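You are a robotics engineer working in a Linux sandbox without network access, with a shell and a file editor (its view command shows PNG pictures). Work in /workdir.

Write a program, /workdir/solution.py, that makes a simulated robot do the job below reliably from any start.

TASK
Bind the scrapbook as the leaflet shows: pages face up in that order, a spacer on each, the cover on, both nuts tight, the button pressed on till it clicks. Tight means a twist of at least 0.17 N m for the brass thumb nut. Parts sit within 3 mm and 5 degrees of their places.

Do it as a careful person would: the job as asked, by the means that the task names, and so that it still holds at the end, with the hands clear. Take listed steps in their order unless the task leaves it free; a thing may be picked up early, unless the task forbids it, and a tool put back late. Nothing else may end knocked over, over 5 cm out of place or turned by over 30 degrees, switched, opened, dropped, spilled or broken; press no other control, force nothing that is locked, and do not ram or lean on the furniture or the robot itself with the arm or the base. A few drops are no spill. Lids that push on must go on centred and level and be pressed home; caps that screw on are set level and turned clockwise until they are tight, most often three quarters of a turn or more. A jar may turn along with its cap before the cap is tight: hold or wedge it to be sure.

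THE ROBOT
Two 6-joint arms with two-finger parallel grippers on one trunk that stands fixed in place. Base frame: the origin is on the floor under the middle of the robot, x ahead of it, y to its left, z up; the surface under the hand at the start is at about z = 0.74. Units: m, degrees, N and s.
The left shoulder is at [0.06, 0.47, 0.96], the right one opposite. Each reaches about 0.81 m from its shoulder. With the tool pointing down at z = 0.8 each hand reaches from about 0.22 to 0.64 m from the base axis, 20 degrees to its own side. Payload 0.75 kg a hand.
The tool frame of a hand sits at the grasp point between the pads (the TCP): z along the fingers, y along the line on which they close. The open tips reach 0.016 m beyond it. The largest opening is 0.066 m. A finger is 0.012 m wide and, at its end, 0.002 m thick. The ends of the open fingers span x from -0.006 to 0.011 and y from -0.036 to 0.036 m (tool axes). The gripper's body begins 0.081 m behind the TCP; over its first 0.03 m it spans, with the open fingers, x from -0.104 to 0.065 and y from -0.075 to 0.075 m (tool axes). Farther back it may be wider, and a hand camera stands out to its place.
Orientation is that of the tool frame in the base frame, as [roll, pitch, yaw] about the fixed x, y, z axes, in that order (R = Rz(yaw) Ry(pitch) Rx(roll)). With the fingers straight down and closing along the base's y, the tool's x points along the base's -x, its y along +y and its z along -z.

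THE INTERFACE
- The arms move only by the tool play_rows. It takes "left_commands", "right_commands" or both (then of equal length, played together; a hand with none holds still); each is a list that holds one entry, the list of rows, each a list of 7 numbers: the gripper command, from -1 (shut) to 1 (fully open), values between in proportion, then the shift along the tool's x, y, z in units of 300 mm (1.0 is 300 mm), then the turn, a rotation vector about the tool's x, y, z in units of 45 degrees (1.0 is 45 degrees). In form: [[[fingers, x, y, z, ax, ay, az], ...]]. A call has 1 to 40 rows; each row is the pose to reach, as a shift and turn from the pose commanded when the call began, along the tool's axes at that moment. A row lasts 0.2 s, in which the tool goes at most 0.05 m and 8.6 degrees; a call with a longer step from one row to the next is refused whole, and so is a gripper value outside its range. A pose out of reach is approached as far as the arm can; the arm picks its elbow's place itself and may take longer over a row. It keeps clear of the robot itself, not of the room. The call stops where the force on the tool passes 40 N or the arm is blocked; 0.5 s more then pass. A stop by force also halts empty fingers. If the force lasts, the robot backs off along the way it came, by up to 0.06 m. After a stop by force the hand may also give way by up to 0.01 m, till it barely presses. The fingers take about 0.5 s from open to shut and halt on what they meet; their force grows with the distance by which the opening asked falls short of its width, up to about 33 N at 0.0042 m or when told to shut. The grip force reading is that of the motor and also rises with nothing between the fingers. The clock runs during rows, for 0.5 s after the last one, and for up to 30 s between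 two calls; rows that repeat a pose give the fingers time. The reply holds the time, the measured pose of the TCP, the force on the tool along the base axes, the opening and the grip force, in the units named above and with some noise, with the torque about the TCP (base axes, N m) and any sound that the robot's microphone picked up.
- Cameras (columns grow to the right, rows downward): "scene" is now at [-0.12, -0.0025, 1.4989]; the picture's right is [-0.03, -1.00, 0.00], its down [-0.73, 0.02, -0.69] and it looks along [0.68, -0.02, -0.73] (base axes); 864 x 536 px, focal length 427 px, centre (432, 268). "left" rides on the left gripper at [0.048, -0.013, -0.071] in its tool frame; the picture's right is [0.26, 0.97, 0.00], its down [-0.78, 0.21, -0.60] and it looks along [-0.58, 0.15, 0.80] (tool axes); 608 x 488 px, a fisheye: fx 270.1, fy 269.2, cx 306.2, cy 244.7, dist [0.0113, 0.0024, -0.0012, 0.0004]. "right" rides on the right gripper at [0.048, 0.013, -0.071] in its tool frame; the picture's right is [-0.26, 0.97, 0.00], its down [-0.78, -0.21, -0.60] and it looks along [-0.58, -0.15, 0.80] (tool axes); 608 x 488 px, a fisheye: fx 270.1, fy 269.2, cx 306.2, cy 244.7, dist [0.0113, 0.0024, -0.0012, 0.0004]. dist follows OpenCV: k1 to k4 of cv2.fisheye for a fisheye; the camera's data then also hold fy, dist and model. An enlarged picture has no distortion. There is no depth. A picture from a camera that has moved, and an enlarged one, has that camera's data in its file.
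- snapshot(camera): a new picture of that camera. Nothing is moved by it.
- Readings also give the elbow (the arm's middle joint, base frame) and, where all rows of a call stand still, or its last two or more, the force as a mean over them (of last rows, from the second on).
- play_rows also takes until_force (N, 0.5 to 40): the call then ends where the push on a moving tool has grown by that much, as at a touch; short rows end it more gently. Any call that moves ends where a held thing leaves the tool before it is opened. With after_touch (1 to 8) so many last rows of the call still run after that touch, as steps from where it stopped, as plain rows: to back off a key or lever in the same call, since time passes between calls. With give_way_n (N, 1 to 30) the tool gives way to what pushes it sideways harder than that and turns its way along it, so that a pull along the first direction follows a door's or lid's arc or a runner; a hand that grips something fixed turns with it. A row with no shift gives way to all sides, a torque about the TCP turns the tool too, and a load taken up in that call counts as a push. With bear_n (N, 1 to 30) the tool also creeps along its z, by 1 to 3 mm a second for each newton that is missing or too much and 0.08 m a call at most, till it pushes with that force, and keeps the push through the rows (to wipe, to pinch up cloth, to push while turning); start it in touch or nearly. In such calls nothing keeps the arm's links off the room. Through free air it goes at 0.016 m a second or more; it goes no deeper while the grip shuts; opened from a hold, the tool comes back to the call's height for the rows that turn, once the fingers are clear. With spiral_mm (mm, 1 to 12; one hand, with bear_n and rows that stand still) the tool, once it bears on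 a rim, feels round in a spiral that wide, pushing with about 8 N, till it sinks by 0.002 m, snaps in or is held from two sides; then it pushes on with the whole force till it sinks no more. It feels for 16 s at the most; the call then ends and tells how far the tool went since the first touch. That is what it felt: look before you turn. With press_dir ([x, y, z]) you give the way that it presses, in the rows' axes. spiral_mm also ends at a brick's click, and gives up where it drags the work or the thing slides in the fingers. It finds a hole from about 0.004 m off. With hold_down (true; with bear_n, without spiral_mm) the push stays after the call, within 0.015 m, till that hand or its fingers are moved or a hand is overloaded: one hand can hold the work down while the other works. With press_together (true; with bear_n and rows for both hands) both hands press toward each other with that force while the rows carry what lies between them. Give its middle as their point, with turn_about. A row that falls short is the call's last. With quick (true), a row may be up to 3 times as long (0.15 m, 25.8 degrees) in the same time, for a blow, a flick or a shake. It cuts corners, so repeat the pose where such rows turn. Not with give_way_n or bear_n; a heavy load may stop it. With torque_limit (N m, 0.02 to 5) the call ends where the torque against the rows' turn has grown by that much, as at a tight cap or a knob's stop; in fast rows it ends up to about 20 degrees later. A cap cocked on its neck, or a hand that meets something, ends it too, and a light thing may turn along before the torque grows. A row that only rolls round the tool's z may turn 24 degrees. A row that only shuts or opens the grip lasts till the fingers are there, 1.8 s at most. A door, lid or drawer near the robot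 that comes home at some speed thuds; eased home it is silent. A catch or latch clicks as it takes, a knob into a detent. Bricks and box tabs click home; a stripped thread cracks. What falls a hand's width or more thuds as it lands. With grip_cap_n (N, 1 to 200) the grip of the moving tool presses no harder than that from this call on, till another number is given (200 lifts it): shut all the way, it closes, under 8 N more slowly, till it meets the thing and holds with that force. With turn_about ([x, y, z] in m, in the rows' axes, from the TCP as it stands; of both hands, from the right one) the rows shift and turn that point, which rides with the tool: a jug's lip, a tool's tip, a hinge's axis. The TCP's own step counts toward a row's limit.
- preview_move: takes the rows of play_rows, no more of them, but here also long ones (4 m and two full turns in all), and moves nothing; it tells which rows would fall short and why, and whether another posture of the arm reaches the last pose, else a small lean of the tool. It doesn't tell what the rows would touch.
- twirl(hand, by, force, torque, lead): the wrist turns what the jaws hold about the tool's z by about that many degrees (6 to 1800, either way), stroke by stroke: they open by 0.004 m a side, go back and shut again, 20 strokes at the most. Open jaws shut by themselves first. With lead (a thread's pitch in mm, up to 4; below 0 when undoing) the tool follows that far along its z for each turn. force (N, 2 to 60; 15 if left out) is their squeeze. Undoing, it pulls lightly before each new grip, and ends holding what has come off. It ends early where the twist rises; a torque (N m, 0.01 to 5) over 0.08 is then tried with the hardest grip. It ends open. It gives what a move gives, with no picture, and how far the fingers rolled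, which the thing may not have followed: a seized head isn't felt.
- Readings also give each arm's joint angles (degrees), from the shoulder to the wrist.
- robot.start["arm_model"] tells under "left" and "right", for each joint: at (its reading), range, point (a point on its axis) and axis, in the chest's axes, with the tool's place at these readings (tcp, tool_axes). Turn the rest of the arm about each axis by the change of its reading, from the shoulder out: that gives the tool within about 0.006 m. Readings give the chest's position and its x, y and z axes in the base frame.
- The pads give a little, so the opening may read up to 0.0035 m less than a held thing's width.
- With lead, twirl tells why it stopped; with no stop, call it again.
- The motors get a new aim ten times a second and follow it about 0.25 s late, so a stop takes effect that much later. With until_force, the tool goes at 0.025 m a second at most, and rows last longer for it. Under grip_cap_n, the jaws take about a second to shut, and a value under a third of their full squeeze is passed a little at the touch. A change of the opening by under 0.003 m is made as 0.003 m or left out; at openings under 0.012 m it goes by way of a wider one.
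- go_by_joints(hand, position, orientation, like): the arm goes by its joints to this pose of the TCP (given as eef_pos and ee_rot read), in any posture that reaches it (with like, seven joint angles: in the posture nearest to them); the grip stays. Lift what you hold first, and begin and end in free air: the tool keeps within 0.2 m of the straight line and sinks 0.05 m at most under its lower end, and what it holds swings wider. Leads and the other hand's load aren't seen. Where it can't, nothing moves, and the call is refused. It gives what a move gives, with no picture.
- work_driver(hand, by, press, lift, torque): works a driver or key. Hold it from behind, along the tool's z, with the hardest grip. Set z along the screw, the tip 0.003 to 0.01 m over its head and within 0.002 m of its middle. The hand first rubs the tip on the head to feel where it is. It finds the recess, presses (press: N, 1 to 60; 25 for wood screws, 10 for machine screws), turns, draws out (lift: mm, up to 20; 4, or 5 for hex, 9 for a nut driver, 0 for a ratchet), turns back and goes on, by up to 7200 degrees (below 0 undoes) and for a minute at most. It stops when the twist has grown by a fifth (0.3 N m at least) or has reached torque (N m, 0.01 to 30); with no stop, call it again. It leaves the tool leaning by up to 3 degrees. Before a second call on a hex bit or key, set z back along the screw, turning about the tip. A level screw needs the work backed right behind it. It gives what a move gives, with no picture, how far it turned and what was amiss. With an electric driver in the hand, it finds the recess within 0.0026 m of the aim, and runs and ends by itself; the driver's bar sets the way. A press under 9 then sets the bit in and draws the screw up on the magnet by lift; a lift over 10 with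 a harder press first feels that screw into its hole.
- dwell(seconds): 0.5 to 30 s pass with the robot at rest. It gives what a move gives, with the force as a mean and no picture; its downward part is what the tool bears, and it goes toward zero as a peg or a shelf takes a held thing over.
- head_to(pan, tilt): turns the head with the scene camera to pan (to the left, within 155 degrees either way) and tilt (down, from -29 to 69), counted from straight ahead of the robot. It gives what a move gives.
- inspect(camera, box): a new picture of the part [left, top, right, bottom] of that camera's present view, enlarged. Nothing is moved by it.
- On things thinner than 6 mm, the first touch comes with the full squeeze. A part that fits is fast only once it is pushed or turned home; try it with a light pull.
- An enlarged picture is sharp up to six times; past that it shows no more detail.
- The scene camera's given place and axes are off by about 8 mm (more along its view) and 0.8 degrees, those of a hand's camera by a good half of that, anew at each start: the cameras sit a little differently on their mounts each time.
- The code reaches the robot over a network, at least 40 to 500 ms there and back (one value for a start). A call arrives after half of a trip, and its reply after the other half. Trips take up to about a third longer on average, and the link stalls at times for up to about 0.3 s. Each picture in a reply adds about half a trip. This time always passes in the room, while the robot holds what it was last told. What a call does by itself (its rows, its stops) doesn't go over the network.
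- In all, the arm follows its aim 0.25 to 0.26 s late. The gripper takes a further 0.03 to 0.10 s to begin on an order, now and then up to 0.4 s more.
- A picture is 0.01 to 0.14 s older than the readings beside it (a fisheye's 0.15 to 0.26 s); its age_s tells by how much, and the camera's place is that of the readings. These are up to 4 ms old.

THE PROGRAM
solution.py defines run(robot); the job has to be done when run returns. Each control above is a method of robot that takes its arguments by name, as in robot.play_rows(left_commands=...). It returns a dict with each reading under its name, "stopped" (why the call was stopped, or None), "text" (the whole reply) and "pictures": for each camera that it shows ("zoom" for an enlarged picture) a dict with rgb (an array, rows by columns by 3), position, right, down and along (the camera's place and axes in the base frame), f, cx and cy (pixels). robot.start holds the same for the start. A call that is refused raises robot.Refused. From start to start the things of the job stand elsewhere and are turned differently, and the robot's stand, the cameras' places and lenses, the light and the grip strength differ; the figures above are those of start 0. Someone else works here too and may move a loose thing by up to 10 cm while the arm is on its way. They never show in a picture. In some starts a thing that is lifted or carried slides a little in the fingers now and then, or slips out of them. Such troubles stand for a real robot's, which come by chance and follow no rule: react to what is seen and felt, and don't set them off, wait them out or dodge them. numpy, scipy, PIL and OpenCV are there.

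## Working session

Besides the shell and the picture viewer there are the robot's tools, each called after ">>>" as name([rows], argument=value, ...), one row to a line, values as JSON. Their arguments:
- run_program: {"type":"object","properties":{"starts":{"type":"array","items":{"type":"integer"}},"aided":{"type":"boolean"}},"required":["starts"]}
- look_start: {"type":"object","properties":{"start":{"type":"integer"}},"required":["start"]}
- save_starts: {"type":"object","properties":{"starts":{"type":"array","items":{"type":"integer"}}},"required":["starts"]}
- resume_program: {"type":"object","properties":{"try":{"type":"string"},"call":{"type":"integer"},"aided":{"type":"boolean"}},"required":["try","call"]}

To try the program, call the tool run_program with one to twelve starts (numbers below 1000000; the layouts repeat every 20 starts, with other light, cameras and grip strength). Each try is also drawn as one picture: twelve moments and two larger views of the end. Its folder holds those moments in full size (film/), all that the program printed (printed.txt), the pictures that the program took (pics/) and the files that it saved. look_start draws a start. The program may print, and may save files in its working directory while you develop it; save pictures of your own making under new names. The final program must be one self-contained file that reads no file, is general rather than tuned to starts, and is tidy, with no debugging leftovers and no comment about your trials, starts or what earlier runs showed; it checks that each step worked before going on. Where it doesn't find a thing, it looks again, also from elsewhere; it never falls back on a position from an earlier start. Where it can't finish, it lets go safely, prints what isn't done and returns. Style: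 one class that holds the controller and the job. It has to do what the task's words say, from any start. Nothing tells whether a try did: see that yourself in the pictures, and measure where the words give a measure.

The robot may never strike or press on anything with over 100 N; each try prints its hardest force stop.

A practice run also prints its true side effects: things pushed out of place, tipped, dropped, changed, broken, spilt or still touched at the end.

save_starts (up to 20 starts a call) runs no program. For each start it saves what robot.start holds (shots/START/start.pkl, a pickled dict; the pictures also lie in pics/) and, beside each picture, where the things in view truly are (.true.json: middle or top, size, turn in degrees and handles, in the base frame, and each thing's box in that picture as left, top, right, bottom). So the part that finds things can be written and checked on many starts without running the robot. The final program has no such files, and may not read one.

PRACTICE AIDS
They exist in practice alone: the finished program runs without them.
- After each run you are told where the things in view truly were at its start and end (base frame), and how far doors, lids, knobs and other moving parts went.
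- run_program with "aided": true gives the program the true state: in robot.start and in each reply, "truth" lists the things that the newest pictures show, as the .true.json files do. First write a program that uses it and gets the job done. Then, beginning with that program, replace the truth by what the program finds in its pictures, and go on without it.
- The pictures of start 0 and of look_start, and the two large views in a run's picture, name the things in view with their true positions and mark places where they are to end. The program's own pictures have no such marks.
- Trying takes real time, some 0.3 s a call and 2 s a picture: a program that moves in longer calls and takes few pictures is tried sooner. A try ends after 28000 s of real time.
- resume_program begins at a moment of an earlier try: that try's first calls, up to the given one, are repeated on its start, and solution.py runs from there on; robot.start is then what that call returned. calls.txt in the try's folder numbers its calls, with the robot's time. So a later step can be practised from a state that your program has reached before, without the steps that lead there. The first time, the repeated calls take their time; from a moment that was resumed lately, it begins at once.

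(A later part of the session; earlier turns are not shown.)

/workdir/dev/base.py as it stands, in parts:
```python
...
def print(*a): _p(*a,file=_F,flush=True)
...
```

```bash
cd /workdir && cmp solution.py dev/final_042.py && echo same && wc -l solution.py && ls && ls -d */ | head -50 && python3 -c "import ast;t=ast.parse(open('solution.py').read());print([ (type(n).__name__, getattr(n,'name',None)) for n in t.body])" && grep -n "open(\|pickle\|truth\|imwrite\|np.load\|np.save" solution.py
```

```text
same
1934 solution.py
dev
lay.py
m.py
pics
runs
shots
solution.py
src
start0
dev/
pics/
runs/
shots/
src/
start0/
[('Expr', None), ('ImportFrom', None), ('ImportFrom', None), ('Import', None), ('Import', None), ('ImportFrom', None), ('ImportFrom', None), ('Assign', None), ('Assign', None), ('Assign', None), ('Assign', None), ('Assign', None), ('Assign', None), ('FunctionDef', 'pose'), ('FunctionDef', 'step'), ('FunctionDef', 'twist_of'), ('FunctionDef', 'inverse'), ('FunctionDef', 'carry'), ('FunctionDef', 'shifted'), ('FunctionDef', 'flat'), ('FunctionDef', 'yaw_of'), ('FunctionDef', 'tilt_of'), ('FunctionDef', 'wrapped'), ('FunctionDef', 'squared_up'), ('FunctionDef', 'hand_down'), ('FunctionDef', 'between'), ('FunctionDef', 'chain'), ('FunctionDef', 'solve'), ('FunctionDef', 'true_tool'), ('FunctionDef', 'true_camera'), ('FunctionDef', 'readings_for'), ('FunctionDef', 'posture_for'), ('FunctionDef', 'camera_pose'), ('FunctionDef', 'read_pose'), ('FunctionDef', 'new_arm'), ('Assign', None), ('Assign', None), ('Assign', None), ('Assign', None), ('Assign', None), ('Assign', None), ('Assign', None), ('Assign', None), ('Assign', None), ('Assign', None), ('Assign', None), ('Assign', None), ('Assign', None), ('Assign', None), ('Assign', None), ('Assign', None), ('Assign', None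), ('Assign', None), ('Assign', None), ('Assign', None), ('Assign', None), ('Assign', None), ('Assign', None), ('Assign', None), ('Assign', None), ('Assign', None), ('Assign', None), ('Assign', None), ('Assign', None), ('Assign', None), ('Assign', None), ('Assign', None), ('FunctionDef', 'new_view'), ('FunctionDef', 'project'), ('FunctionDef', 'sample'), ('FunctionDef', 'shown'), ('FunctionDef', 'hide'), ('FunctionDef', 'hide_fingers'), ('FunctionDef', 'disc'), ('FunctionDef', 'tinted'), ('FunctionDef', 'edge'), ('FunctionDef', 'prism'), ('FunctionDef', 'oblong'), ('FunctionDef', 'circle'), ('FunctionDef', 'rim'), ('FunctionDef', 'rod'), ('FunctionDef', 'placed'), ('FunctionDef', 'visible_edges'), ('FunctionDef', 'edges_near'), ('FunctionDef', 'fit'), ('FunctionDef', 'sheet_model'), ('FunctionDef', 'spacer_model'), ('FunctionDef', 'round_model'), ('FunctionDef', 'board_model'), ('FunctionDef', 'posts_model'), ('Assign', None), ('Assign', None), ('Assign', None), ('Assign', None), ('Assign', None), ('FunctionDef', 'spread_of'), ('FunctionDef', 'with_depth'), ('FunctionDef', 'plan_points'), ('FunctionDef', 'plan_of'), ('FunctionDef', 'patches'), ('FunctionDef', 'tinted_patches'), ('FunctionDef', 'best_fit'), ('FunctionDef', 'distinct'), ('FunctionDef', 'find_board'), ('FunctionDef', 'colours_at'), ('FunctionDef', 'grid'), ('FunctionDef', 'wood_gain'), ('FunctionDef', 'balanced'), ('FunctionDef', 'shade'), ('FunctionDef', 'sheet_named'), ('FunctionDef', 'paper_of'), ('FunctionDef', 'has_colour'), ('FunctionDef', 'moved_to_height'), ('FunctionDef', 'framing'), ('FunctionDef', 'poses_covering'), ('FunctionDef', 'fit_sheet'), ('FunctionDef', 'find_sheets'), ('FunctionDef', 'holes_in'), ('FunctionDef', 'tint_share'), ('FunctionDef', 'over'), ('FunctionDef', 'ground_at'), ('FunctionDef',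 'spacer_between'), ('FunctionDef', 'find_spacers'), ('FunctionDef', 'lying'), ('FunctionDef', 'find_round'), ('FunctionDef', 'find_parts'), ('FunctionDef', 'order_in'), ('Assign', None), ('Assign', None), ('Assign', None), ('FunctionDef', 'root_of'), ('FunctionDef', 'doubt'), ('FunctionDef', 'plain'), ('FunctionDef', 'sightings_in'), ('FunctionDef', 'calibrate'), ('Assign', None), ('Assign', None), ('Assign', None), ('Assign', None), ('Assign', None), ('Assign', None), ('Assign', None), ('Assign', None), ('Assign', None), ('Assign', None), ('Assign', None), ('Assign', None), ('Assign', None), ('Assign', None), ('Assign', None), ('Assign', None), ('FunctionDef', 'box_of'), ('FunctionDef', 'corners_of'), ('FunctionDef', 'clearance'), ('FunctionDef', 'widened'), ('FunctionDef', 'hand_points'), ('FunctionDef', 'shoulder'), ('FunctionDef', 'stretch'), ('FunctionDef', 'within_reach'), ('FunctionDef', 'strain'), ('FunctionDef', 'upright'), ('FunctionDef', 'levelled'), ('FunctionDef', 'turned'), ('FunctionDef', 'grasps'), ('FunctionDef', 'righting_grasps'), ('FunctionDef', 'rest_for'), ('FunctionDef', 'best_grasp'), ('Assign', None), ('Assign', None), ('Assign', None), ('Assign', None), ('Assign', None), ('Assign', None), ('Assign', None), ('Assign', None), ('Assign', None), ('Assign', None), ('Assign', None), ('Assign', None), ('Assign', None), ('ClassDef', 'Scrapbook'), ('FunctionDef', 'run')]
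```

>>> run_program(starts=[156,157,158,159,160,161,162,163,164,165,166,167], aided=false)

```text
start 156: the program ran to its end; ended at 1518 s after 875 calls; force stops 0; side effects: none; picture: runs/043_start156/film.png
truly, at the start (base frame, m): green leaf page middle [0.56, 0.33, 0.763], turned -90.0 degrees; spacer strip middle [0.41, -0.17, 0.755], turned -88.0 degrees; red heart page middle [0.56, 0.16, 0.763], turned -90.0 degrees; spacer strip middle [0.349, -0.235, 0.755], turned -80.0 degrees; blue domino page middle [0.41, 0.33, 0.763], turned -90.0 degrees; spacer strip middle [0.371, -0.284, 0.755], turned 93.0 degrees; yellow house page middle [0.56, -0.2, 0.763], turned -90.0 degrees; spacer strip middle [0.41, -0.335, 0.755], turned -87.0 degrees; pink tile page middle [0.41, 0.16, 0.763], turned -90.0 degrees; spacer strip middle [0.441, -0.43, 0.755], turned -34.0 degrees; black front cover middle [0.56, -0.37, 0.763], turned -90.0 degrees; brass thumb nut middle [0.419, -0.072, 0.757], turned 34.0 degrees; brass thumb nut middle [0.457, 0.06, 0.757], turned 171.0 degrees; orange cover button middle [0.418, -0.127, 0.756], turned -79.0 degrees; glue book project board middle [0.485, -0.02, 0.749], turned -90.0 degrees; back cover with posts middle [0.545, -0.02, 0.788], turned -90.0 degrees
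truly, at the end (base frame, m): green leaf page middle [0.54, -0.033, 0.76], turned -91.0 degrees; spacer strip middle [0.542, 0.027, 0.773], turned -90.0 degrees; red heart page middle [0.54, -0.033, 0.771], turned -91.0 degrees; spacer strip middle [0.542, 0.027, 0.784], turned -91.0 degrees; blue domino page middle [0.541, -0.033, 0.782], turned -91.0 degrees; spacer strip middle [0.542, 0.026, 0.795], turned -91.0 degrees; yellow house page middle [0.542, -0.033, 0.793], turned -90.0 degrees; spacer strip middle [0.541, 0.026, 0.806], turned 89.0 degrees; pink tile page middle [0.541, -0.034, 0.804], turned -91.0 degrees; spacer strip middle [0.542, 0.026, 0.762], turned 89.0 degrees; black front cover middle [0.541, -0.033, 0.815], turned -91.0 degrees; brass thumb nut middle [0.572, 0.026, 0.819], turned 14.0 degrees; brass thumb nut middle [0.512, 0.027, 0.819], turned 141.0 degrees; orange cover button middle [0.515, -0.043, 0.818], turned -48.0 degrees
The scrapbook is bound.

start 157: the program ran to its end; ended at 1578 s after 877 calls; force stops 0; side effects: none; picture: runs/043_start157/film.png
truly, at the start (base frame, m): green leaf page middle [0.56, 0.38, 0.763], turned -90.0 degrees; spacer strip middle [0.334, 0.018, 0.755], turned -32.0 degrees; red heart page middle [0.56, 0.21, 0.763], turned -90.0 degrees; spacer strip middle [0.41, -0.175, 0.755], turned -93.0 degrees; blue domino page middle [0.41, 0.38, 0.763], turned -90.0 degrees; spacer strip middle [0.386, -0.114, 0.755], turned 73.0 degrees; yellow house page middle [0.56, -0.15, 0.763], turned -90.0 degrees; spacer strip middle [0.41, -0.285, 0.755], turned -87.0 degrees; pink tile page middle [0.41, 0.21, 0.763], turned -90.0 degrees; spacer strip middle [0.431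, -0.361, 0.755], turned 87.0 degrees; black front cover middle [0.56, -0.32, 0.763], turned -90.0 degrees; brass thumb nut middle [0.4, 0.09, 0.757], turned -90.0 degrees; brass thumb nut middle [0.448, -0.037, 0.757], turned 27.0 degrees; orange cover button middle [0.459, 0.055, 0.756], turned -69.0 degrees; glue book project board middle [0.485, 0.03, 0.749], turned -90.0 degrees; back cover with posts middle [0.545, 0.03, 0.788], turned -90.0 degrees
truly, at the end (base frame, m): green leaf page middle [0.531, 0.022, 0.76], turned -89.0 degrees; spacer strip middle [0.53, 0.082, 0.762], turned 92.0 degrees; red heart page middle [0.533, 0.022, 0.771], turned -89.0 degrees; spacer strip middle [0.53, 0.082, 0.784], turned -88.0 degrees; blue domino page middle [0.532, 0.022, 0.782], turned -89.0 degrees; spacer strip middle [0.531, 0.082, 0.773], turned 91.0 degrees; yellow house page middle [0.531, 0.022, 0.793], turned -89.0 degrees; spacer strip middle [0.531, 0.082, 0.795], turned 92.0 degrees; pink tile page middle [0.533, 0.022, 0.804], turned -89.0 degrees; spacer strip middle [0.53, 0.083, 0.806], turned -88.0 degrees; black front cover middle [0.533, 0.022, 0.815], turned -89.0 degrees; brass thumb nut middle [0.501, 0.082, 0.819], turned -104.0 degrees; brass thumb nut middle [0.561, 0.083, 0.819], turned -6.0 degrees; orange cover button middle [0.507, 0.011, 0.818], turned -98.0 degrees
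The scrapbook is bound.

start 158: the program ran to its end; ended at 1471 s after 815 calls; force stops 0; side effects: none; picture: runs/043_start158/film.png
truly, at the start (base frame, m): green leaf page middle [0.51, 0.38, 0.763], turned -90.0 degrees; spacer strip middle [0.259, -0.012, 0.744], turned -2.0 degrees; red heart page middle [0.51, 0.21, 0.763], turned -90.0 degrees; spacer strip middle [0.36, -0.175, 0.755], turned -93.0 degrees; blue domino page middle [0.36, 0.38, 0.763], turned -90.0 degrees; spacer strip middle [0.36, -0.23, 0.755], turned -90.0 degrees; yellow house page middle [0.51, -0.15, 0.763], turned -90.0 degrees; spacer strip middle [0.336, -0.275, 0.755], turned -78.0 degrees; pink tile page middle [0.36, 0.21, 0.763], turned -90.0 degrees; spacer strip middle [0.332, -0.347, 0.755], turned 121.0 degrees; black front cover middle [0.51, -0.32, 0.763], turned -90.0 degrees; brass thumb nut middle [0.394, 0.067, 0.757], turned -49.0 degrees; brass thumb nut middle [0.35, 0.03, 0.757], turned -90.0 degrees; orange cover button middle [0.408, -0.008, 0.756], turned 176.0 degrees; glue book project board middle [0.435, 0.03, 0.749], turned -90.0 degrees; back cover with posts middle [0.495, 0.03, 0.788], turned -90.0 degrees
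truly, at the end (base frame, m): green leaf page middle [0.497, 0.013, 0.76], turned -89.0 degrees; spacer strip middle [0.498, 0.074, 0.762], turned 91.0 degrees; red heart page middle [0.497, 0.014, 0.771], turned -89.0 degrees; spacer strip middle [0.497, 0.074, 0.773], turned -89.0 degrees; blue domino page middle [0.496, 0.014, 0.782], turned -90.0 degrees; spacer strip middle [0.497, 0.074, 0.784], turned 91.0 degrees; yellow house page middle [0.497, 0.014, 0.793], turned -89.0 degrees; spacer strip middle [0.496, 0.074, 0.795], turned 91.0 degrees; pink tile page middle [0.498, 0.014, 0.804], turned -89.0 degrees; spacer strip middle [0.497, 0.074, 0.806], turned -89.0 degrees; black front cover middle [0.498, 0.013, 0.815], turned -89.0 degrees; brass thumb nut middle [0.467, 0.074, 0.819], turned -80.0 degrees; brass thumb nut middle [0.527, 0.074, 0.819], turned -110.0 degrees; orange cover button middle [0.472, 0.003, 0.818], turned 152.0 degrees
The scrapbook is bound.

start 159: the program ran to its end; ended at 1685 s after 852 calls; force stops 0; side effects: none; picture: runs/043_start159/film.png
truly, at the start (base frame, m): green leaf page middle [0.51, 0.38, 0.763], turned -90.0 degrees; spacer strip middle [0.309, -0.076, 0.755], turned -151.0 degrees; red heart page middle [0.51, 0.21, 0.763], turned -90.0 degrees; spacer strip middle [0.36, -0.175, 0.755], turned -93.0 degrees; blue domino page middle [0.36, 0.38, 0.763], turned -90.0 degrees; spacer strip middle [0.36, -0.23, 0.755], turned -90.0 degrees; yellow house page middle [0.51, -0.15, 0.763], turned -90.0 degrees; spacer strip middle [0.36, -0.285, 0.755], turned -87.0 degrees; pink tile page middle [0.36, 0.21, 0.763], turned -90.0 degrees; spacer strip middle [0.36, -0.34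, 0.755], turned -92.0 degrees; black front cover middle [0.51, -0.32, 0.763], turned -90.0 degrees; brass thumb nut middle [0.397, -0.049, 0.757], turned -18.0 degrees; brass thumb nut middle [0.396, 0.085, 0.757], turned -149.0 degrees; orange cover button middle [0.393, 0.015, 0.756], turned -19.0 degrees; glue book project board middle [0.435, 0.03, 0.749], turned -90.0 degrees; back cover with posts middle [0.495, 0.03, 0.788], turned -90.0 degrees
truly, at the end (base frame, m): green leaf page middle [0.498, 0.024, 0.76], turned -90.0 degrees; spacer strip middle [0.497, 0.085, 0.762], turned -89.0 degrees; red heart page middle [0.498, 0.025, 0.771], turned -89.0 degrees; spacer strip middle [0.498, 0.085, 0.773], turned -90.0 degrees; blue domino page middle [0.497, 0.025, 0.782], turned -90.0 degrees; spacer strip middle [0.498, 0.085, 0.784], turned 91.0 degrees; yellow house page middle [0.499, 0.024, 0.793], turned -90.0 degrees; spacer strip middle [0.498, 0.085, 0.795], turned 90.0 degrees; pink tile page middle [0.498, 0.025, 0.804], turned -90.0 degrees; spacer strip middle [0.497, 0.085, 0.806], turned 91.0 degrees; black front cover middle [0.499, 0.024, 0.815], turned -89.0 degrees; brass thumb nut middle [0.528, 0.085, 0.819], turned -52.0 degrees; brass thumb nut middle [0.468, 0.084, 0.819], turned -166.0 degrees; orange cover button middle [0.473, 0.014, 0.818], turned -31.0 degrees
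The scrapbook is bound.

start 160: the program ran to its end; ended at 1534 s after 864 calls; force stops 0; side effects: none; picture: runs/043_start160/film.png
truly, at the start (base frame, m): green leaf page middle [0.51, 0.38, 0.763], turned -90.0 degrees; spacer strip middle [0.325, -0.013, 0.755], turned -91.0 degrees; red heart page middle [0.51, 0.21, 0.763], turned -90.0 degrees; spacer strip middle [0.36, -0.175, 0.755], turned -93.0 degrees; blue domino page middle [0.36, 0.38, 0.763], turned -90.0 degrees; spacer strip middle [0.272, -0.201, 0.75], turned 2.0 degrees; yellow house page middle [0.51, -0.15, 0.763], turned -90.0 degrees; spacer strip middle [0.36, -0.285, 0.755], turned -87.0 degrees; pink tile page middle [0.36, 0.21, 0.763], turned -90.0 degrees; spacer strip middle [0.34, -0.387, 0.755], turned 101.0 degrees; black front cover middle [0.51, -0.32, 0.763], turned -90.0 degrees; brass thumb nut middle [0.4, -0.036, 0.757], turned 88.0 degrees; brass thumb nut middle [0.393, 0.102, 0.757], turned 35.0 degrees; orange cover button middle [0.372, -0.079, 0.756], turned -96.0 degrees; glue book project board middle [0.435, 0.03, 0.749], turned -90.0 degrees; back cover with posts middle [0.495, 0.03, 0.788], turned -90.0 degrees
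truly, at the end (base frame, m): green leaf page middle [0.499, 0.014, 0.76], turned -87.0 degrees; spacer strip middle [0.497, 0.073, 0.773], turned -87.0 degrees; red heart page middle [0.5, 0.013, 0.771], turned -87.0 degrees; spacer strip middle [0.496, 0.073, 0.795], turned -87.0 degrees; blue domino page middle [0.499, 0.013, 0.782], turned -87.0 degrees; spacer strip middle [0.496, 0.073, 0.784], turned 93.0 degrees; yellow house page middle [0.5, 0.013, 0.793], turned -87.0 degrees; spacer strip middle [0.496, 0.074, 0.806], turned 93.0 degrees; pink tile page middle [0.499, 0.014, 0.804], turned -88.0 degrees; spacer strip middle [0.496, 0.074, 0.762], turned -87.0 degrees; black front cover middle [0.5, 0.013, 0.815], turned -87.0 degrees; brass thumb nut middle [0.526, 0.075, 0.819], turned 31.0 degrees; brass thumb nut middle [0.466, 0.072, 0.819], turned -5.0 degrees; orange cover button middle [0.474, 0.002, 0.818], turned -63.0 degrees
The scrapbook is bound.

start 161: the program ran to its end; ended at 1598 s after 855 calls; force stops 0; side effects: none; picture: runs/043_start161/film.png
truly, at the start (base frame, m): green leaf page middle [0.56, 0.33, 0.763], turned -90.0 degrees; spacer strip middle [0.344, -0.074, 0.755], turned 72.0 degrees; red heart page middle [0.56, 0.16, 0.763], turned -90.0 degrees; spacer strip middle [0.41, -0.225, 0.755], turned -93.0 degrees; blue domino page middle [0.41, 0.33, 0.763], turned -90.0 degrees; spacer strip middle [0.41, -0.28, 0.755], turned -90.0 degrees; yellow house page middle [0.56, -0.2, 0.763], turned -90.0 degrees; spacer strip middle [0.41, -0.335, 0.755], turned -87.0 degrees; pink tile page middle [0.41, 0.16, 0.763], turned -90.0 degrees; spacer strip middle [0.385, -0.448, 0.755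], turned 30.0 degrees; black front cover middle [0.56, -0.37, 0.763], turned -90.0 degrees; brass thumb nut middle [0.394, 0.013, 0.757], turned -23.0 degrees; brass thumb nut middle [0.452, 0.003, 0.757], turned 107.0 degrees; orange cover button middle [0.454, -0.121, 0.756], turned 175.0 degrees; glue book project board middle [0.485, -0.02, 0.749], turned -90.0 degrees; back cover with posts middle [0.545, -0.02, 0.788], turned -90.0 degrees
truly, at the end (base frame, m): green leaf page middle [0.531, -0.026, 0.76], turned -93.0 degrees; spacer strip middle [0.535, 0.034, 0.762], turned 87.0 degrees; red heart page middle [0.531, -0.026, 0.771], turned -92.0 degrees; spacer strip middle [0.534, 0.034, 0.784], turned -93.0 degrees; blue domino page middle [0.531, -0.026, 0.782], turned -93.0 degrees; spacer strip middle [0.534, 0.034, 0.795], turned 87.0 degrees; yellow house page middle [0.531, -0.026, 0.793], turned -93.0 degrees; spacer strip middle [0.534, 0.034, 0.806], turned 88.0 degrees; pink tile page middle [0.532, -0.026, 0.804], turned -92.0 degrees; spacer strip middle [0.533, 0.034, 0.773], turned 88.0 degrees; black front cover middle [0.53, -0.026, 0.815], turned -93.0 degrees; brass thumb nut middle [0.504, 0.035, 0.819], turned -46.0 degrees; brass thumb nut middle [0.564, 0.033, 0.819], turned 48.0 degrees; orange cover button middle [0.504, -0.035, 0.818], turned -155.0 degrees
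The scrapbook is bound.

start 162: the program ran to its end; ended at 1750 s after 926 calls; force stops 0; side effects: none; picture: runs/043_start162/film.png
truly, at the start (base frame, m): green leaf page middle [0.56, 0.33, 0.763], turned -90.0 degrees; spacer strip middle [0.383, -0.077, 0.755], turned 168.0 degrees; red heart page middle [0.56, 0.16, 0.763], turned -90.0 degrees; spacer strip middle [0.41, -0.225, 0.755], turned -93.0 degrees; blue domino page middle [0.41, 0.33, 0.763], turned -90.0 degrees; spacer strip middle [0.373, -0.269, 0.755], turned 97.0 degrees; yellow house page middle [0.56, -0.2, 0.763], turned -90.0 degrees; spacer strip middle [0.41, -0.335, 0.755], turned -87.0 degrees; pink tile page middle [0.41, 0.16, 0.763], turned -90.0 degrees; spacer strip middle [0.437, -0.417, 0.755], turned 36.0 degrees; black front cover middle [0.56, -0.37, 0.763], turned -90.0 degrees; brass thumb nut middle [0.447, -0.06, 0.757], turned 177.0 degrees; brass thumb nut middle [0.427, 0.033, 0.757], turned -175.0 degrees; orange cover button middle [0.463, -0.017, 0.756], turned -80.0 degrees; glue book project board middle [0.485, -0.02, 0.749], turned -90.0 degrees; back cover with posts middle [0.545, -0.02, 0.788], turned -90.0 degrees
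truly, at the end (base frame, m): green leaf page middle [0.519, -0.029, 0.76], turned -90.0 degrees; spacer strip middle [0.52, 0.031, 0.762], turned -90.0 degrees; red heart page middle [0.519, -0.028, 0.771], turned -90.0 degrees; spacer strip middle [0.519, 0.032, 0.773], turned -90.0 degrees; blue domino page middle [0.518, -0.028, 0.782], turned -90.0 degrees; spacer strip middle [0.519, 0.032, 0.784], turned -89.0 degrees; yellow house page middle [0.52, -0.029, 0.793], turned -89.0 degrees; spacer strip middle [0.518, 0.031, 0.795], turned 91.0 degrees; pink tile page middle [0.519, -0.028, 0.804], turned -89.0 degrees; spacer strip middle [0.518, 0.032, 0.806], turned -89.0 degrees; black front cover middle [0.52, -0.028, 0.815], turned -89.0 degrees; brass thumb nut middle [0.549, 0.032, 0.819], turned 142.0 degrees; brass thumb nut middle [0.489, 0.032, 0.819], turned 172.0 degrees; orange cover button middle [0.494, -0.039, 0.818], turned -105.0 degrees
The scrapbook is bound.

start 163: the program ran to its end; ended at 1634 s after 917 calls; force stops 0; side effects: none; picture: runs/043_start163/film.png
truly, at the start (base frame, m): green leaf page middle [0.56, 0.38, 0.763], turned -90.0 degrees; spacer strip middle [0.41, -0.12, 0.755], turned -88.0 degrees; red heart page middle [0.56, 0.21, 0.763], turned -90.0 degrees; spacer strip middle [0.41, -0.175, 0.755], turned -93.0 degrees; blue domino page middle [0.41, 0.38, 0.763], turned -90.0 degrees; spacer strip middle [0.41, -0.23, 0.755], turned -90.0 degrees; yellow house page middle [0.56, -0.15, 0.763], turned -90.0 degrees; spacer strip middle [0.433, -0.398, 0.755], turned 15.0 degrees; pink tile page middle [0.41, 0.21, 0.763], turned -90.0 degrees; spacer strip middle [0.352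, -0.375, 0.755], turned -28.0 degrees; black front cover middle [0.56, -0.32, 0.763], turned -90.0 degrees; brass thumb nut middle [0.455, -0.022, 0.757], turned -143.0 degrees; brass thumb nut middle [0.395, -0.07, 0.757], turned -102.0 degrees; orange cover button middle [0.391, 0.102, 0.756], turned 16.0 degrees; glue book project board middle [0.485, 0.03, 0.749], turned -90.0 degrees; back cover with posts middle [0.545, 0.03, 0.788], turned -90.0 degrees
truly, at the end (base frame, m): green leaf page middle [0.533, 0.025, 0.76], turned -92.0 degrees; spacer strip middle [0.535, 0.084, 0.773], turned -92.0 degrees; red heart page middle [0.532, 0.024, 0.771], turned -92.0 degrees; spacer strip middle [0.535, 0.084, 0.784], turned -92.0 degrees; blue domino page middle [0.533, 0.024, 0.782], turned -92.0 degrees; spacer strip middle [0.534, 0.085, 0.795], turned 88.0 degrees; yellow house page middle [0.533, 0.024, 0.793], turned -92.0 degrees; spacer strip middle [0.534, 0.084, 0.806], turned -91.0 degrees; pink tile page middle [0.534, 0.024, 0.804], turned -92.0 degrees; spacer strip middle [0.535, 0.085, 0.762], turned 88.0 degrees; black front cover middle [0.533, 0.024, 0.815], turned -92.0 degrees; brass thumb nut middle [0.505, 0.085, 0.819], turned 172.0 degrees; brass thumb nut middle [0.565, 0.083, 0.819], turned -109.0 degrees; orange cover button middle [0.507, 0.015, 0.818], turned 26.0 degrees
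The scrapbook is bound.

start 164: the program ran to its end; ended at 1467 s after 817 calls; force stops 0; side effects: none; picture: runs/043_start164/film.png
truly, at the start (base frame, m): green leaf page middle [0.56, 0.33, 0.763], turned -90.0 degrees; spacer strip middle [0.378, -0.136, 0.755], turned -122.0 degrees; red heart page middle [0.56, 0.16, 0.763], turned -90.0 degrees; spacer strip middle [0.364, 0.05, 0.755], turned -81.0 degrees; blue domino page middle [0.41, 0.33, 0.763], turned -90.0 degrees; spacer strip middle [0.441, -0.277, 0.755], turned -113.0 degrees; yellow house page middle [0.56, -0.2, 0.763], turned -90.0 degrees; spacer strip middle [0.41, -0.335, 0.755], turned -87.0 degrees; pink tile page middle [0.41, 0.16, 0.763], turned -90.0 degrees; spacer strip middle [0.428, -0.438, 0.755], turned -42.0 degrees; black front cover middle [0.56, -0.37, 0.763], turned -90.0 degrees; brass thumb nut middle [0.453, 0.06, 0.757], turned 176.0 degrees; brass thumb nut middle [0.43, -0.073, 0.757], turned 0.0 degrees; orange cover button middle [0.456, -0.019, 0.756], turned 9.0 degrees; glue book project board middle [0.485, -0.02, 0.749], turned -90.0 degrees; back cover with posts middle [0.545, -0.02, 0.788], turned -90.0 degrees
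truly, at the end (base frame, m): green leaf page middle [0.539, -0.028, 0.76], turned -90.0 degrees; spacer strip middle [0.54, 0.032, 0.784], turned -90.0 degrees; red heart page middle [0.54, -0.028, 0.771], turned -90.0 degrees; spacer strip middle [0.54, 0.032, 0.762], turned -90.0 degrees; blue domino page middle [0.539, -0.027, 0.782], turned -91.0 degrees; spacer strip middle [0.541, 0.032, 0.795], turned -90.0 degrees; yellow house page middle [0.539, -0.027, 0.793], turned -91.0 degrees; spacer strip middle [0.54, 0.032, 0.806], turned 90.0 degrees; pink tile page middle [0.54, -0.028, 0.804], turned -90.0 degrees; spacer strip middle [0.539, 0.032, 0.773], turned 90.0 degrees; black front cover middle [0.54, -0.028, 0.815], turned -90.0 degrees; brass thumb nut middle [0.51, 0.032, 0.819], turned 136.0 degrees; brass thumb nut middle [0.57, 0.033, 0.819], turned -22.0 degrees; orange cover button middle [0.514, -0.038, 0.818], turned -6.0 degrees
The scrapbook is bound.

start 165: the program ran to its end; ended at 1471 s after 856 calls; force stops 0; side effects: none; picture: runs/043_start165/film.png
truly, at the start (base frame, m): green leaf page middle [0.51, 0.38, 0.763], turned -90.0 degrees; spacer strip middle [0.275, 0.108, 0.749], turned 0.0 degrees; red heart page middle [0.51, 0.21, 0.763], turned -90.0 degrees; spacer strip middle [0.26, -0.068, 0.744], turned -2.0 degrees; blue domino page middle [0.36, 0.38, 0.763], turned -90.0 degrees; spacer strip middle [0.355, -0.081, 0.755], turned 30.0 degrees; yellow house page middle [0.51, -0.15, 0.763], turned -90.0 degrees; spacer strip middle [0.34, -0.39, 0.755], turned 107.0 degrees; pink tile page middle [0.36, 0.21, 0.763], turned -90.0 degrees; spacer strip middle [0.34, -0.28, 0.755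], turned -94.0 degrees; black front cover middle [0.51, -0.32, 0.763], turned -90.0 degrees; brass thumb nut middle [0.389, 0.024, 0.757], turned 95.0 degrees; brass thumb nut middle [0.347, 0.058, 0.757], turned 11.0 degrees; orange cover button middle [0.397, 0.088, 0.756], turned -83.0 degrees; glue book project board middle [0.435, 0.03, 0.749], turned -90.0 degrees; back cover with posts middle [0.495, 0.03, 0.788], turned -90.0 degrees
truly, at the end (base frame, m): green leaf page middle [0.5, 0.024, 0.76], turned -88.0 degrees; spacer strip middle [0.499, 0.084, 0.773], turned 92.0 degrees; red heart page middle [0.501, 0.024, 0.771], turned -88.0 degrees; spacer strip middle [0.499, 0.084, 0.762], turned 92.0 degrees; blue domino page middle [0.501, 0.024, 0.782], turned -88.0 degrees; spacer strip middle [0.498, 0.083, 0.795], turned 92.0 degrees; yellow house page middle [0.5, 0.024, 0.793], turned -88.0 degrees; spacer strip middle [0.498, 0.084, 0.784], turned 92.0 degrees; pink tile page middle [0.5, 0.024, 0.804], turned -88.0 degrees; spacer strip middle [0.498, 0.084, 0.806], turned 92.0 degrees; black front cover middle [0.501, 0.024, 0.815], turned -88.0 degrees; brass thumb nut middle [0.528, 0.085, 0.819], turned 56.0 degrees; brass thumb nut middle [0.468, 0.083, 0.819], turned -13.0 degrees; orange cover button middle [0.475, 0.013, 0.818], turned -95.0 degrees
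The scrapbook is bound.

start 166: the program ran to its end; ended at 1425 s after 809 calls; force stops 0; side effects: none; picture: runs/043_start166/film.png
truly, at the start (base frame, m): green leaf page middle [0.51, 0.38, 0.763], turned -90.0 degrees; spacer strip middle [0.29, -0.134, 0.755], turned 170.0 degrees; red heart page middle [0.51, 0.21, 0.763], turned -90.0 degrees; spacer strip middle [0.389, -0.081, 0.755], turned -93.0 degrees; blue domino page middle [0.36, 0.38, 0.763], turned -90.0 degrees; spacer strip middle [0.36, -0.23, 0.755], turned -90.0 degrees; yellow house page middle [0.51, -0.15, 0.763], turned -90.0 degrees; spacer strip middle [0.36, -0.285, 0.755], turned -87.0 degrees; pink tile page middle [0.36, 0.21, 0.763], turned -90.0 degrees; spacer strip middle [0.36, -0.34, 0.755], turned -92.0 degrees; black front cover middle [0.51, -0.32, 0.763], turned -90.0 degrees; brass thumb nut middle [0.362, 0.069, 0.757], turned 94.0 degrees; brass thumb nut middle [0.355, 0.013, 0.757], turned 8.0 degrees; orange cover button middle [0.35, -0.03, 0.756], turned -90.0 degrees; glue book project board middle [0.435, 0.03, 0.749], turned -90.0 degrees; back cover with posts middle [0.495, 0.03, 0.788], turned -90.0 degrees
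truly, at the end (base frame, m): green leaf page middle [0.498, 0.021, 0.76], turned -90.0 degrees; spacer strip middle [0.499, 0.08, 0.762], turned -89.0 degrees; red heart page middle [0.498, 0.021, 0.771], turned -90.0 degrees; spacer strip middle [0.498, 0.08, 0.773], turned -90.0 degrees; blue domino page middle [0.499, 0.02, 0.782], turned -90.0 degrees; spacer strip middle [0.499, 0.08, 0.784], turned 90.0 degrees; yellow house page middle [0.499, 0.021, 0.793], turned -89.0 degrees; spacer strip middle [0.498, 0.08, 0.795], turned 90.0 degrees; pink tile page middle [0.499, 0.02, 0.804], turned -90.0 degrees; spacer strip middle [0.498, 0.081, 0.806], turned 90.0 degrees; black front cover middle [0.499, 0.021, 0.815], turned -89.0 degrees; brass thumb nut middle [0.469, 0.081, 0.819], turned 71.0 degrees; brass thumb nut middle [0.529, 0.081, 0.819], turned -16.0 degrees; orange cover button middle [0.473, 0.011, 0.818], turned -74.0 degrees
The scrapbook is bound.

start 167: the program ran to its end; ended at 1669 s after 958 calls; force stops 0; side effects: none; picture: runs/043_start167/film.png
truly, at the start (base frame, m): green leaf page middle [0.56, 0.33, 0.763], turned -90.0 degrees; spacer strip middle [0.464, -0.144, 0.755], turned -171.0 degrees; red heart page middle [0.56, 0.16, 0.763], turned -90.0 degrees; spacer strip middle [0.348, -0.205, 0.755], turned -179.0 degrees; blue domino page middle [0.41, 0.33, 0.763], turned -90.0 degrees; spacer strip middle [0.41, -0.28, 0.755], turned -90.0 degrees; yellow house page middle [0.56, -0.2, 0.763], turned -90.0 degrees; spacer strip middle [0.41, -0.335, 0.755], turned -87.0 degrees; pink tile page middle [0.41, 0.16, 0.763], turned -90.0 degrees; spacer strip middle [0.393, -0.447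, 0.755], turned 42.0 degrees; black front cover middle [0.56, -0.37, 0.763], turned -90.0 degrees; brass thumb nut middle [0.444, 0.054, 0.757], turned -117.0 degrees; brass thumb nut middle [0.448, -0.041, 0.757], turned -90.0 degrees; orange cover button middle [0.401, 0.04, 0.757], turned 146.0 degrees; glue book project board middle [0.485, -0.02, 0.749], turned -90.0 degrees; back cover with posts middle [0.545, -0.02, 0.788], turned -90.0 degrees
truly, at the end (base frame, m): green leaf page middle [0.534, -0.032, 0.76], turned -89.0 degrees; spacer strip middle [0.533, 0.027, 0.773], turned -89.0 degrees; red heart page middle [0.535, -0.033, 0.771], turned -89.0 degrees; spacer strip middle [0.535, 0.027, 0.784], turned -89.0 degrees; blue domino page middle [0.534, -0.032, 0.782], turned -89.0 degrees; spacer strip middle [0.533, 0.027, 0.795], turned 91.0 degrees; yellow house page middle [0.535, -0.033, 0.793], turned -89.0 degrees; spacer strip middle [0.534, 0.027, 0.806], turned 91.0 degrees; pink tile page middle [0.535, -0.032, 0.804], turned -89.0 degrees; spacer strip middle [0.535, 0.027, 0.762], turned -89.0 degrees; black front cover middle [0.535, -0.033, 0.815], turned -89.0 degrees; brass thumb nut middle [0.504, 0.027, 0.819], turned -145.0 degrees; brass thumb nut middle [0.564, 0.028, 0.819], turned -121.0 degrees; orange cover button middle [0.51, -0.043, 0.818], turned 148.0 degrees
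The scrapbook is bound.
```

```bash
cd /workdir && python3 dev/ends.py 043; for d in runs/043_start*; do echo "== $d"; cat $d/printed.txt | head -20; done; cat dev/ends.py; cat dev/events.py
```

```text
== runs/043_start156
The scrapbook is bound.
== runs/043_start157
The scrapbook is bound.
== runs/043_start158
The scrapbook is bound.
== runs/043_start159
The scrapbook is bound.
== runs/043_start160
The scrapbook is bound.
== runs/043_start161
The scrapbook is bound.
== runs/043_start162
The scrapbook is bound.
== runs/043_start163
The scrapbook is bound.
== runs/043_start164
The scrapbook is bound.
== runs/043_start165
The scrapbook is bound.
== runs/043_start166
The scrapbook is bound.
== runs/043_start167
The scrapbook is bound.
"""contact sheet of the last survey's book in each try of a batch"""
import sys,glob,cv2,numpy as np,json
ims=[]
for run in sorted(glob.glob(f'runs/{sys.argv[1]}_start*')):
    Z=sorted(glob.glob(run+'/pics/*zoom.png'),key=lambda f:int(f.split('/')[-1].split('_')[0]))
    best=None
    for k in (2,3):
        pass
    A=[cv2.imread(f) for f in Z[-2:]];m=np.hstack(A)
    o=(m[...,2]>150)&(m[...,1]<.5*m[...,2])&(m[...,1]>.2*m[...,2])&(m[...,0]<.25*m[...,2])
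    y,x=np.unravel_index(cv2.blur(o.astype(np.float32),(15,15)).argmax(),o.shape)
    m=cv2.copyMakeBorder(m,200,200,200,200,cv2.BORDER_CONSTANT);c=m[y+200-80:y+200+130,x+200-125:x+200+115]
    c=cv2.resize(c,None,fx=1.4,fy=1.4,interpolation=cv2.INTER_CUBIC);cv2.putText(c,run[-3:],(4,18),0,.6,(0,0,0),2);ims.append(c)
while len(ims)%4: ims.append(ims[0]*0)
cv2.imwrite('/tmp/ends.png',np.vstack([np.hstack(ims[i:i+4]) for i in range(0,len(ims),4)]))
"""for each mid-job survey: the hand picture before it and the survey"""
import sys,glob,cv2,numpy as np
rows=[]
for spec in sys.argv[2:]:
    s,t=spec.split(':');run=f'runs/{sys.argv[1]}_start{s}';C=[l.split() for l in open(run+'/calls.txt') if l[0].isdigit()]
    shots=[c for c in C if c[3] in('snapshot','inspect')];P=[f for f in sorted(glob.glob(run+'/pics/*.png'),key=lambda f:int(f.split('/')[-1].split('_')[0])) if not f.split('/')[-1].startswith('000')]
    assert len(P)==len(shots),(len(P),len(shots))
    k=[i for i,c in enumerate(shots) if c[3]=='inspect' and int(float(c[1]))==int(t)][0]
    h=[cv2.resize(cv2.imread(P[i]),(274,220)) for i in (k-3,k-2,k-1)];m=np.hstack([cv2.imread(P[i]) for i in (k,k+1)])
    r=np.hstack(h+[cv2.resize(m,(710,220))]);cv2.putText(r,spec+' '+' '.join(shots[i][1] for i in (k-3,k-2,k-1)),(4,18),0,.6,(0,255,255),2);rows.append(r)
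cv2.imwrite('/tmp/ev.png',np.vstack(rows))
```

View /tmp/ends.png

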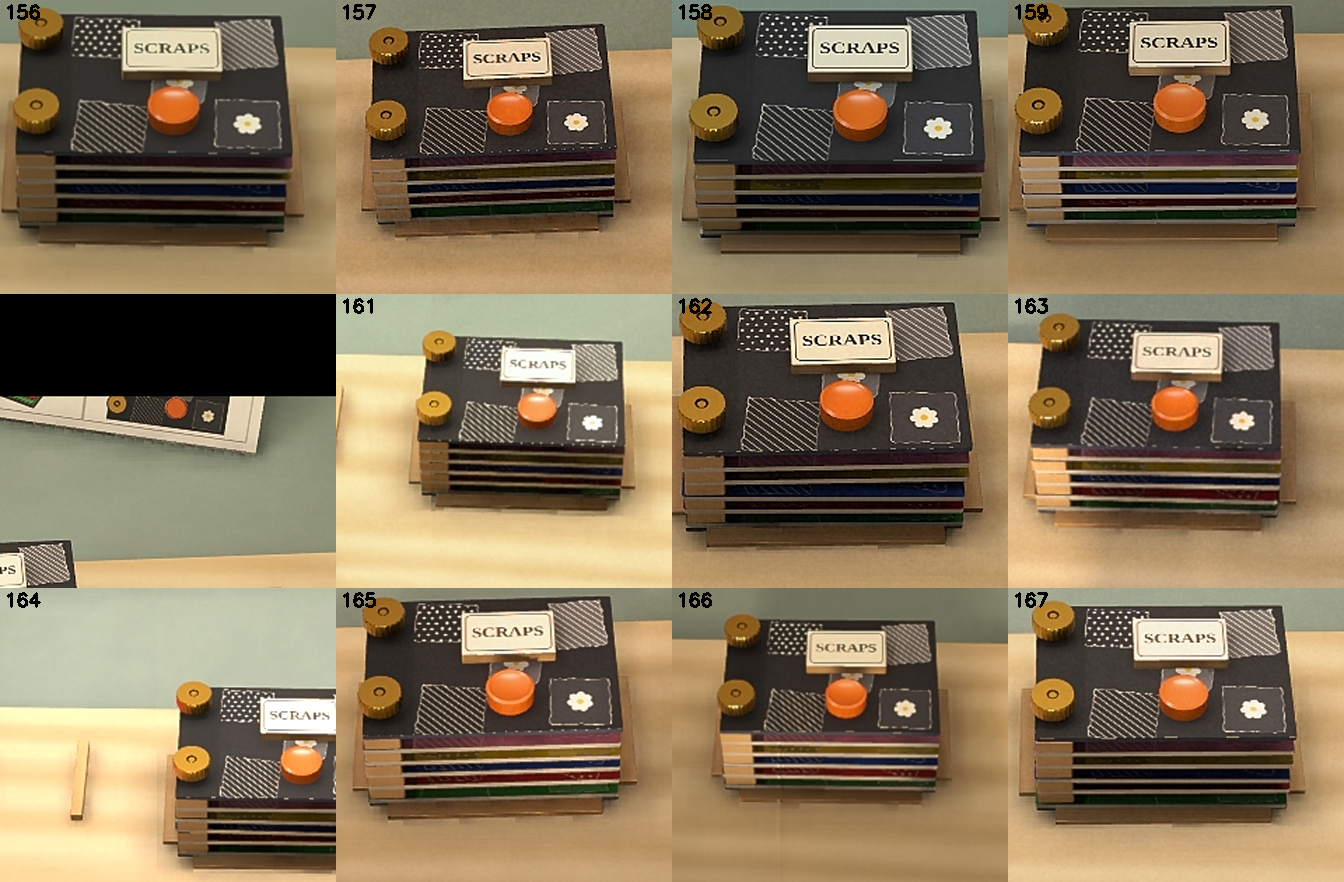

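View /workdir/runs/043_start160/film.png

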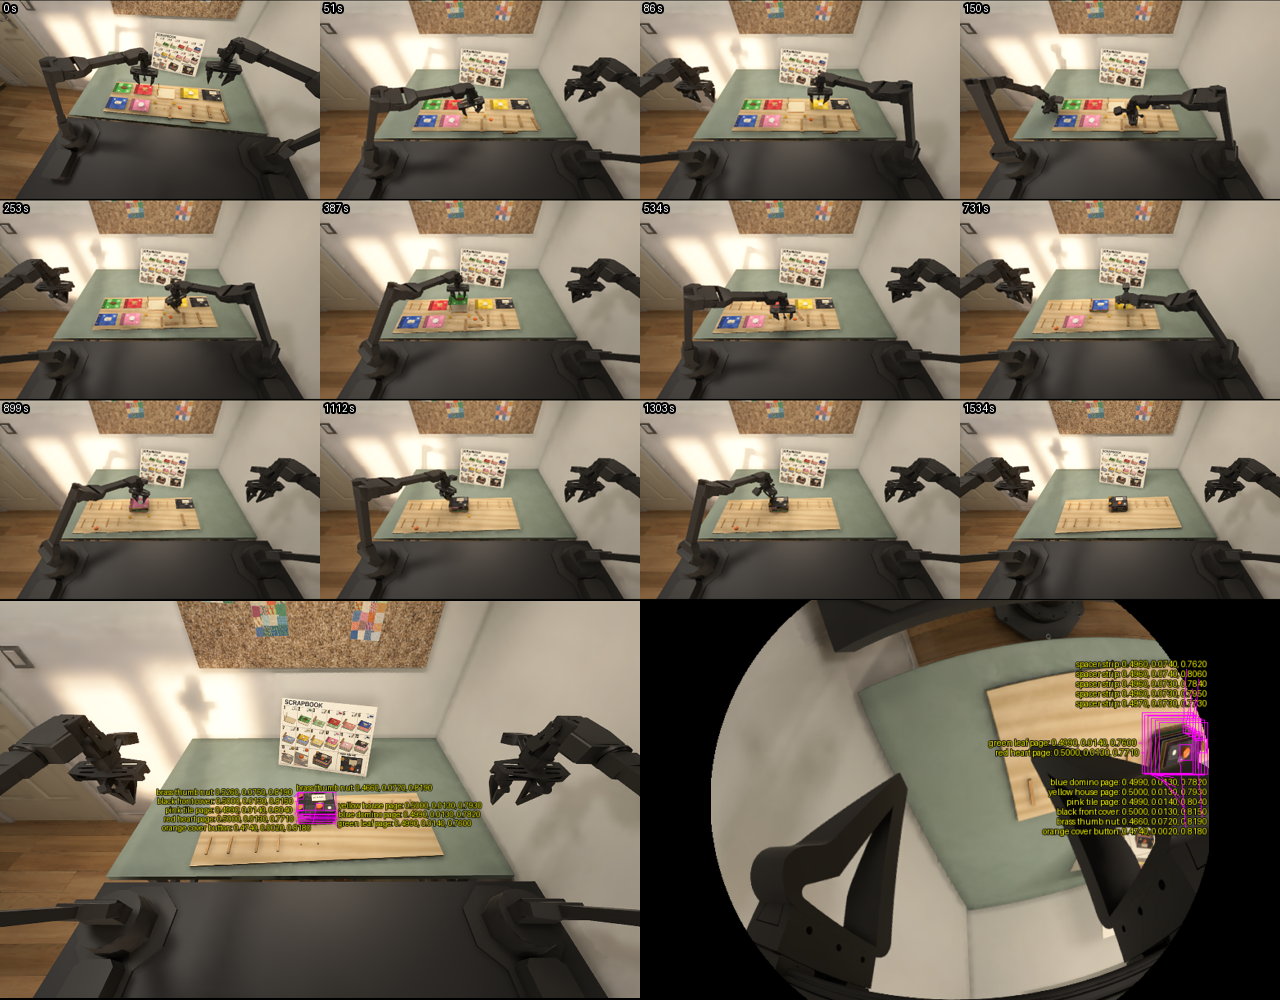

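```bash
cd /workdir && for d in runs/043_start*; do echo "== $d: $(grep ' inspect' $d/calls.txt | awk '{printf "%d ", $2}')"; done; head -30 runs/043_start160/calls.txt | cut -c1-200; grep -il "thud\|left the tool\|leaves" runs/043_start*/calls.txt; grep -ih "stop\|thud\|click" runs/043_start160/calls.txt | head
```

```text
== runs/043_start156: 4 5 5 12 180 180 180 219 219 219 1430 1431 1431 1475 1476 1476 1517 1517 1517 
== runs/043_start157: 4 4 5 10 179 179 180 219 219 219 1497 1497 1497 1541 1541 1541 1577 1578 1578 
== runs/043_start158: 5 5 5 10 173 174 174 531 531 532 1470 1470 1470 
== runs/043_start159: 5 6 6 12 151 151 152 1683 1684 1684 
== runs/043_start160: 4 4 11 183 183 224 224 303 304 339 339 1533 1533 
== runs/043_start161: 5 5 13 239 240 300 301 1512 1512 1558 1558 1597 1597 
== runs/043_start162: 5 5 5 11 152 153 153 192 193 193 490 491 491 900 900 901 1620 1620 1621 1668 1668 1669 1708 1709 1709 1749 1749 1750 
== runs/043_start163: 4 4 4 12 221 221 221 258 258 259 1509 1509 1509 1552 1553 1553 1592 1592 1592 1633 1633 1633 
== runs/043_start164: 4 4 34 202 203 265 265 1422 1422 1466 1466 
== runs/043_start165: 4 4 4 9 219 219 219 307 307 308 344 344 344 893 893 893 1470 1470 1470 
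== runs/043_start166: 4 5 12 175 175 1424 1424 
== runs/043_start167: 5 5 5 11 185 186 186 224 224 225 488 488 489 539 539 539 716 716 716 850 851 851 1619 1620 1620 1668 1669 1669 
1 3.0 s play_rows
2 4.3 s head_to
3 4.4 s snapshot
4 4.7 s inspect
5 4.9 s inspect
6 11.5 s inspect
7 15.2 s play_rows
8 15.3 s snapshot
9 18.1 s play_rows
10 18.3 s snapshot
11 21.2 s play_rows
12 21.4 s snapshot
13 25.8 s play_rows
14 25.9 s snapshot
15 30.8 s play_rows
16 30.9 s snapshot
17 35.9 s play_rows
18 36.1 s snapshot
19 41.8 s play_rows
20 42.0 s snapshot
21 46.0 s play_rows
22 46.2 s snapshot
23 50.6 s play_rows
24 50.7 s snapshot
25 56.0 s play_rows
26 58.5 s play_rows
27 58.6 s snapshot
28 61.7 s play_rows
29 61.9 s snapshot
30 64.8 s play_rows
```

```bash
cd /workdir && python3 dev/events.py 043 158:531 162:490 162:900 165:893 167:488 167:539 167:716 167:850 && cp /tmp/ev.png /tmp/ev_a.png && python3 dev/events.py 043 160:303 160:339 165:307 165:344 161:239 164:202 && cp /tmp/ev.png /tmp/ev_b.png
```

```text
(no output)
```

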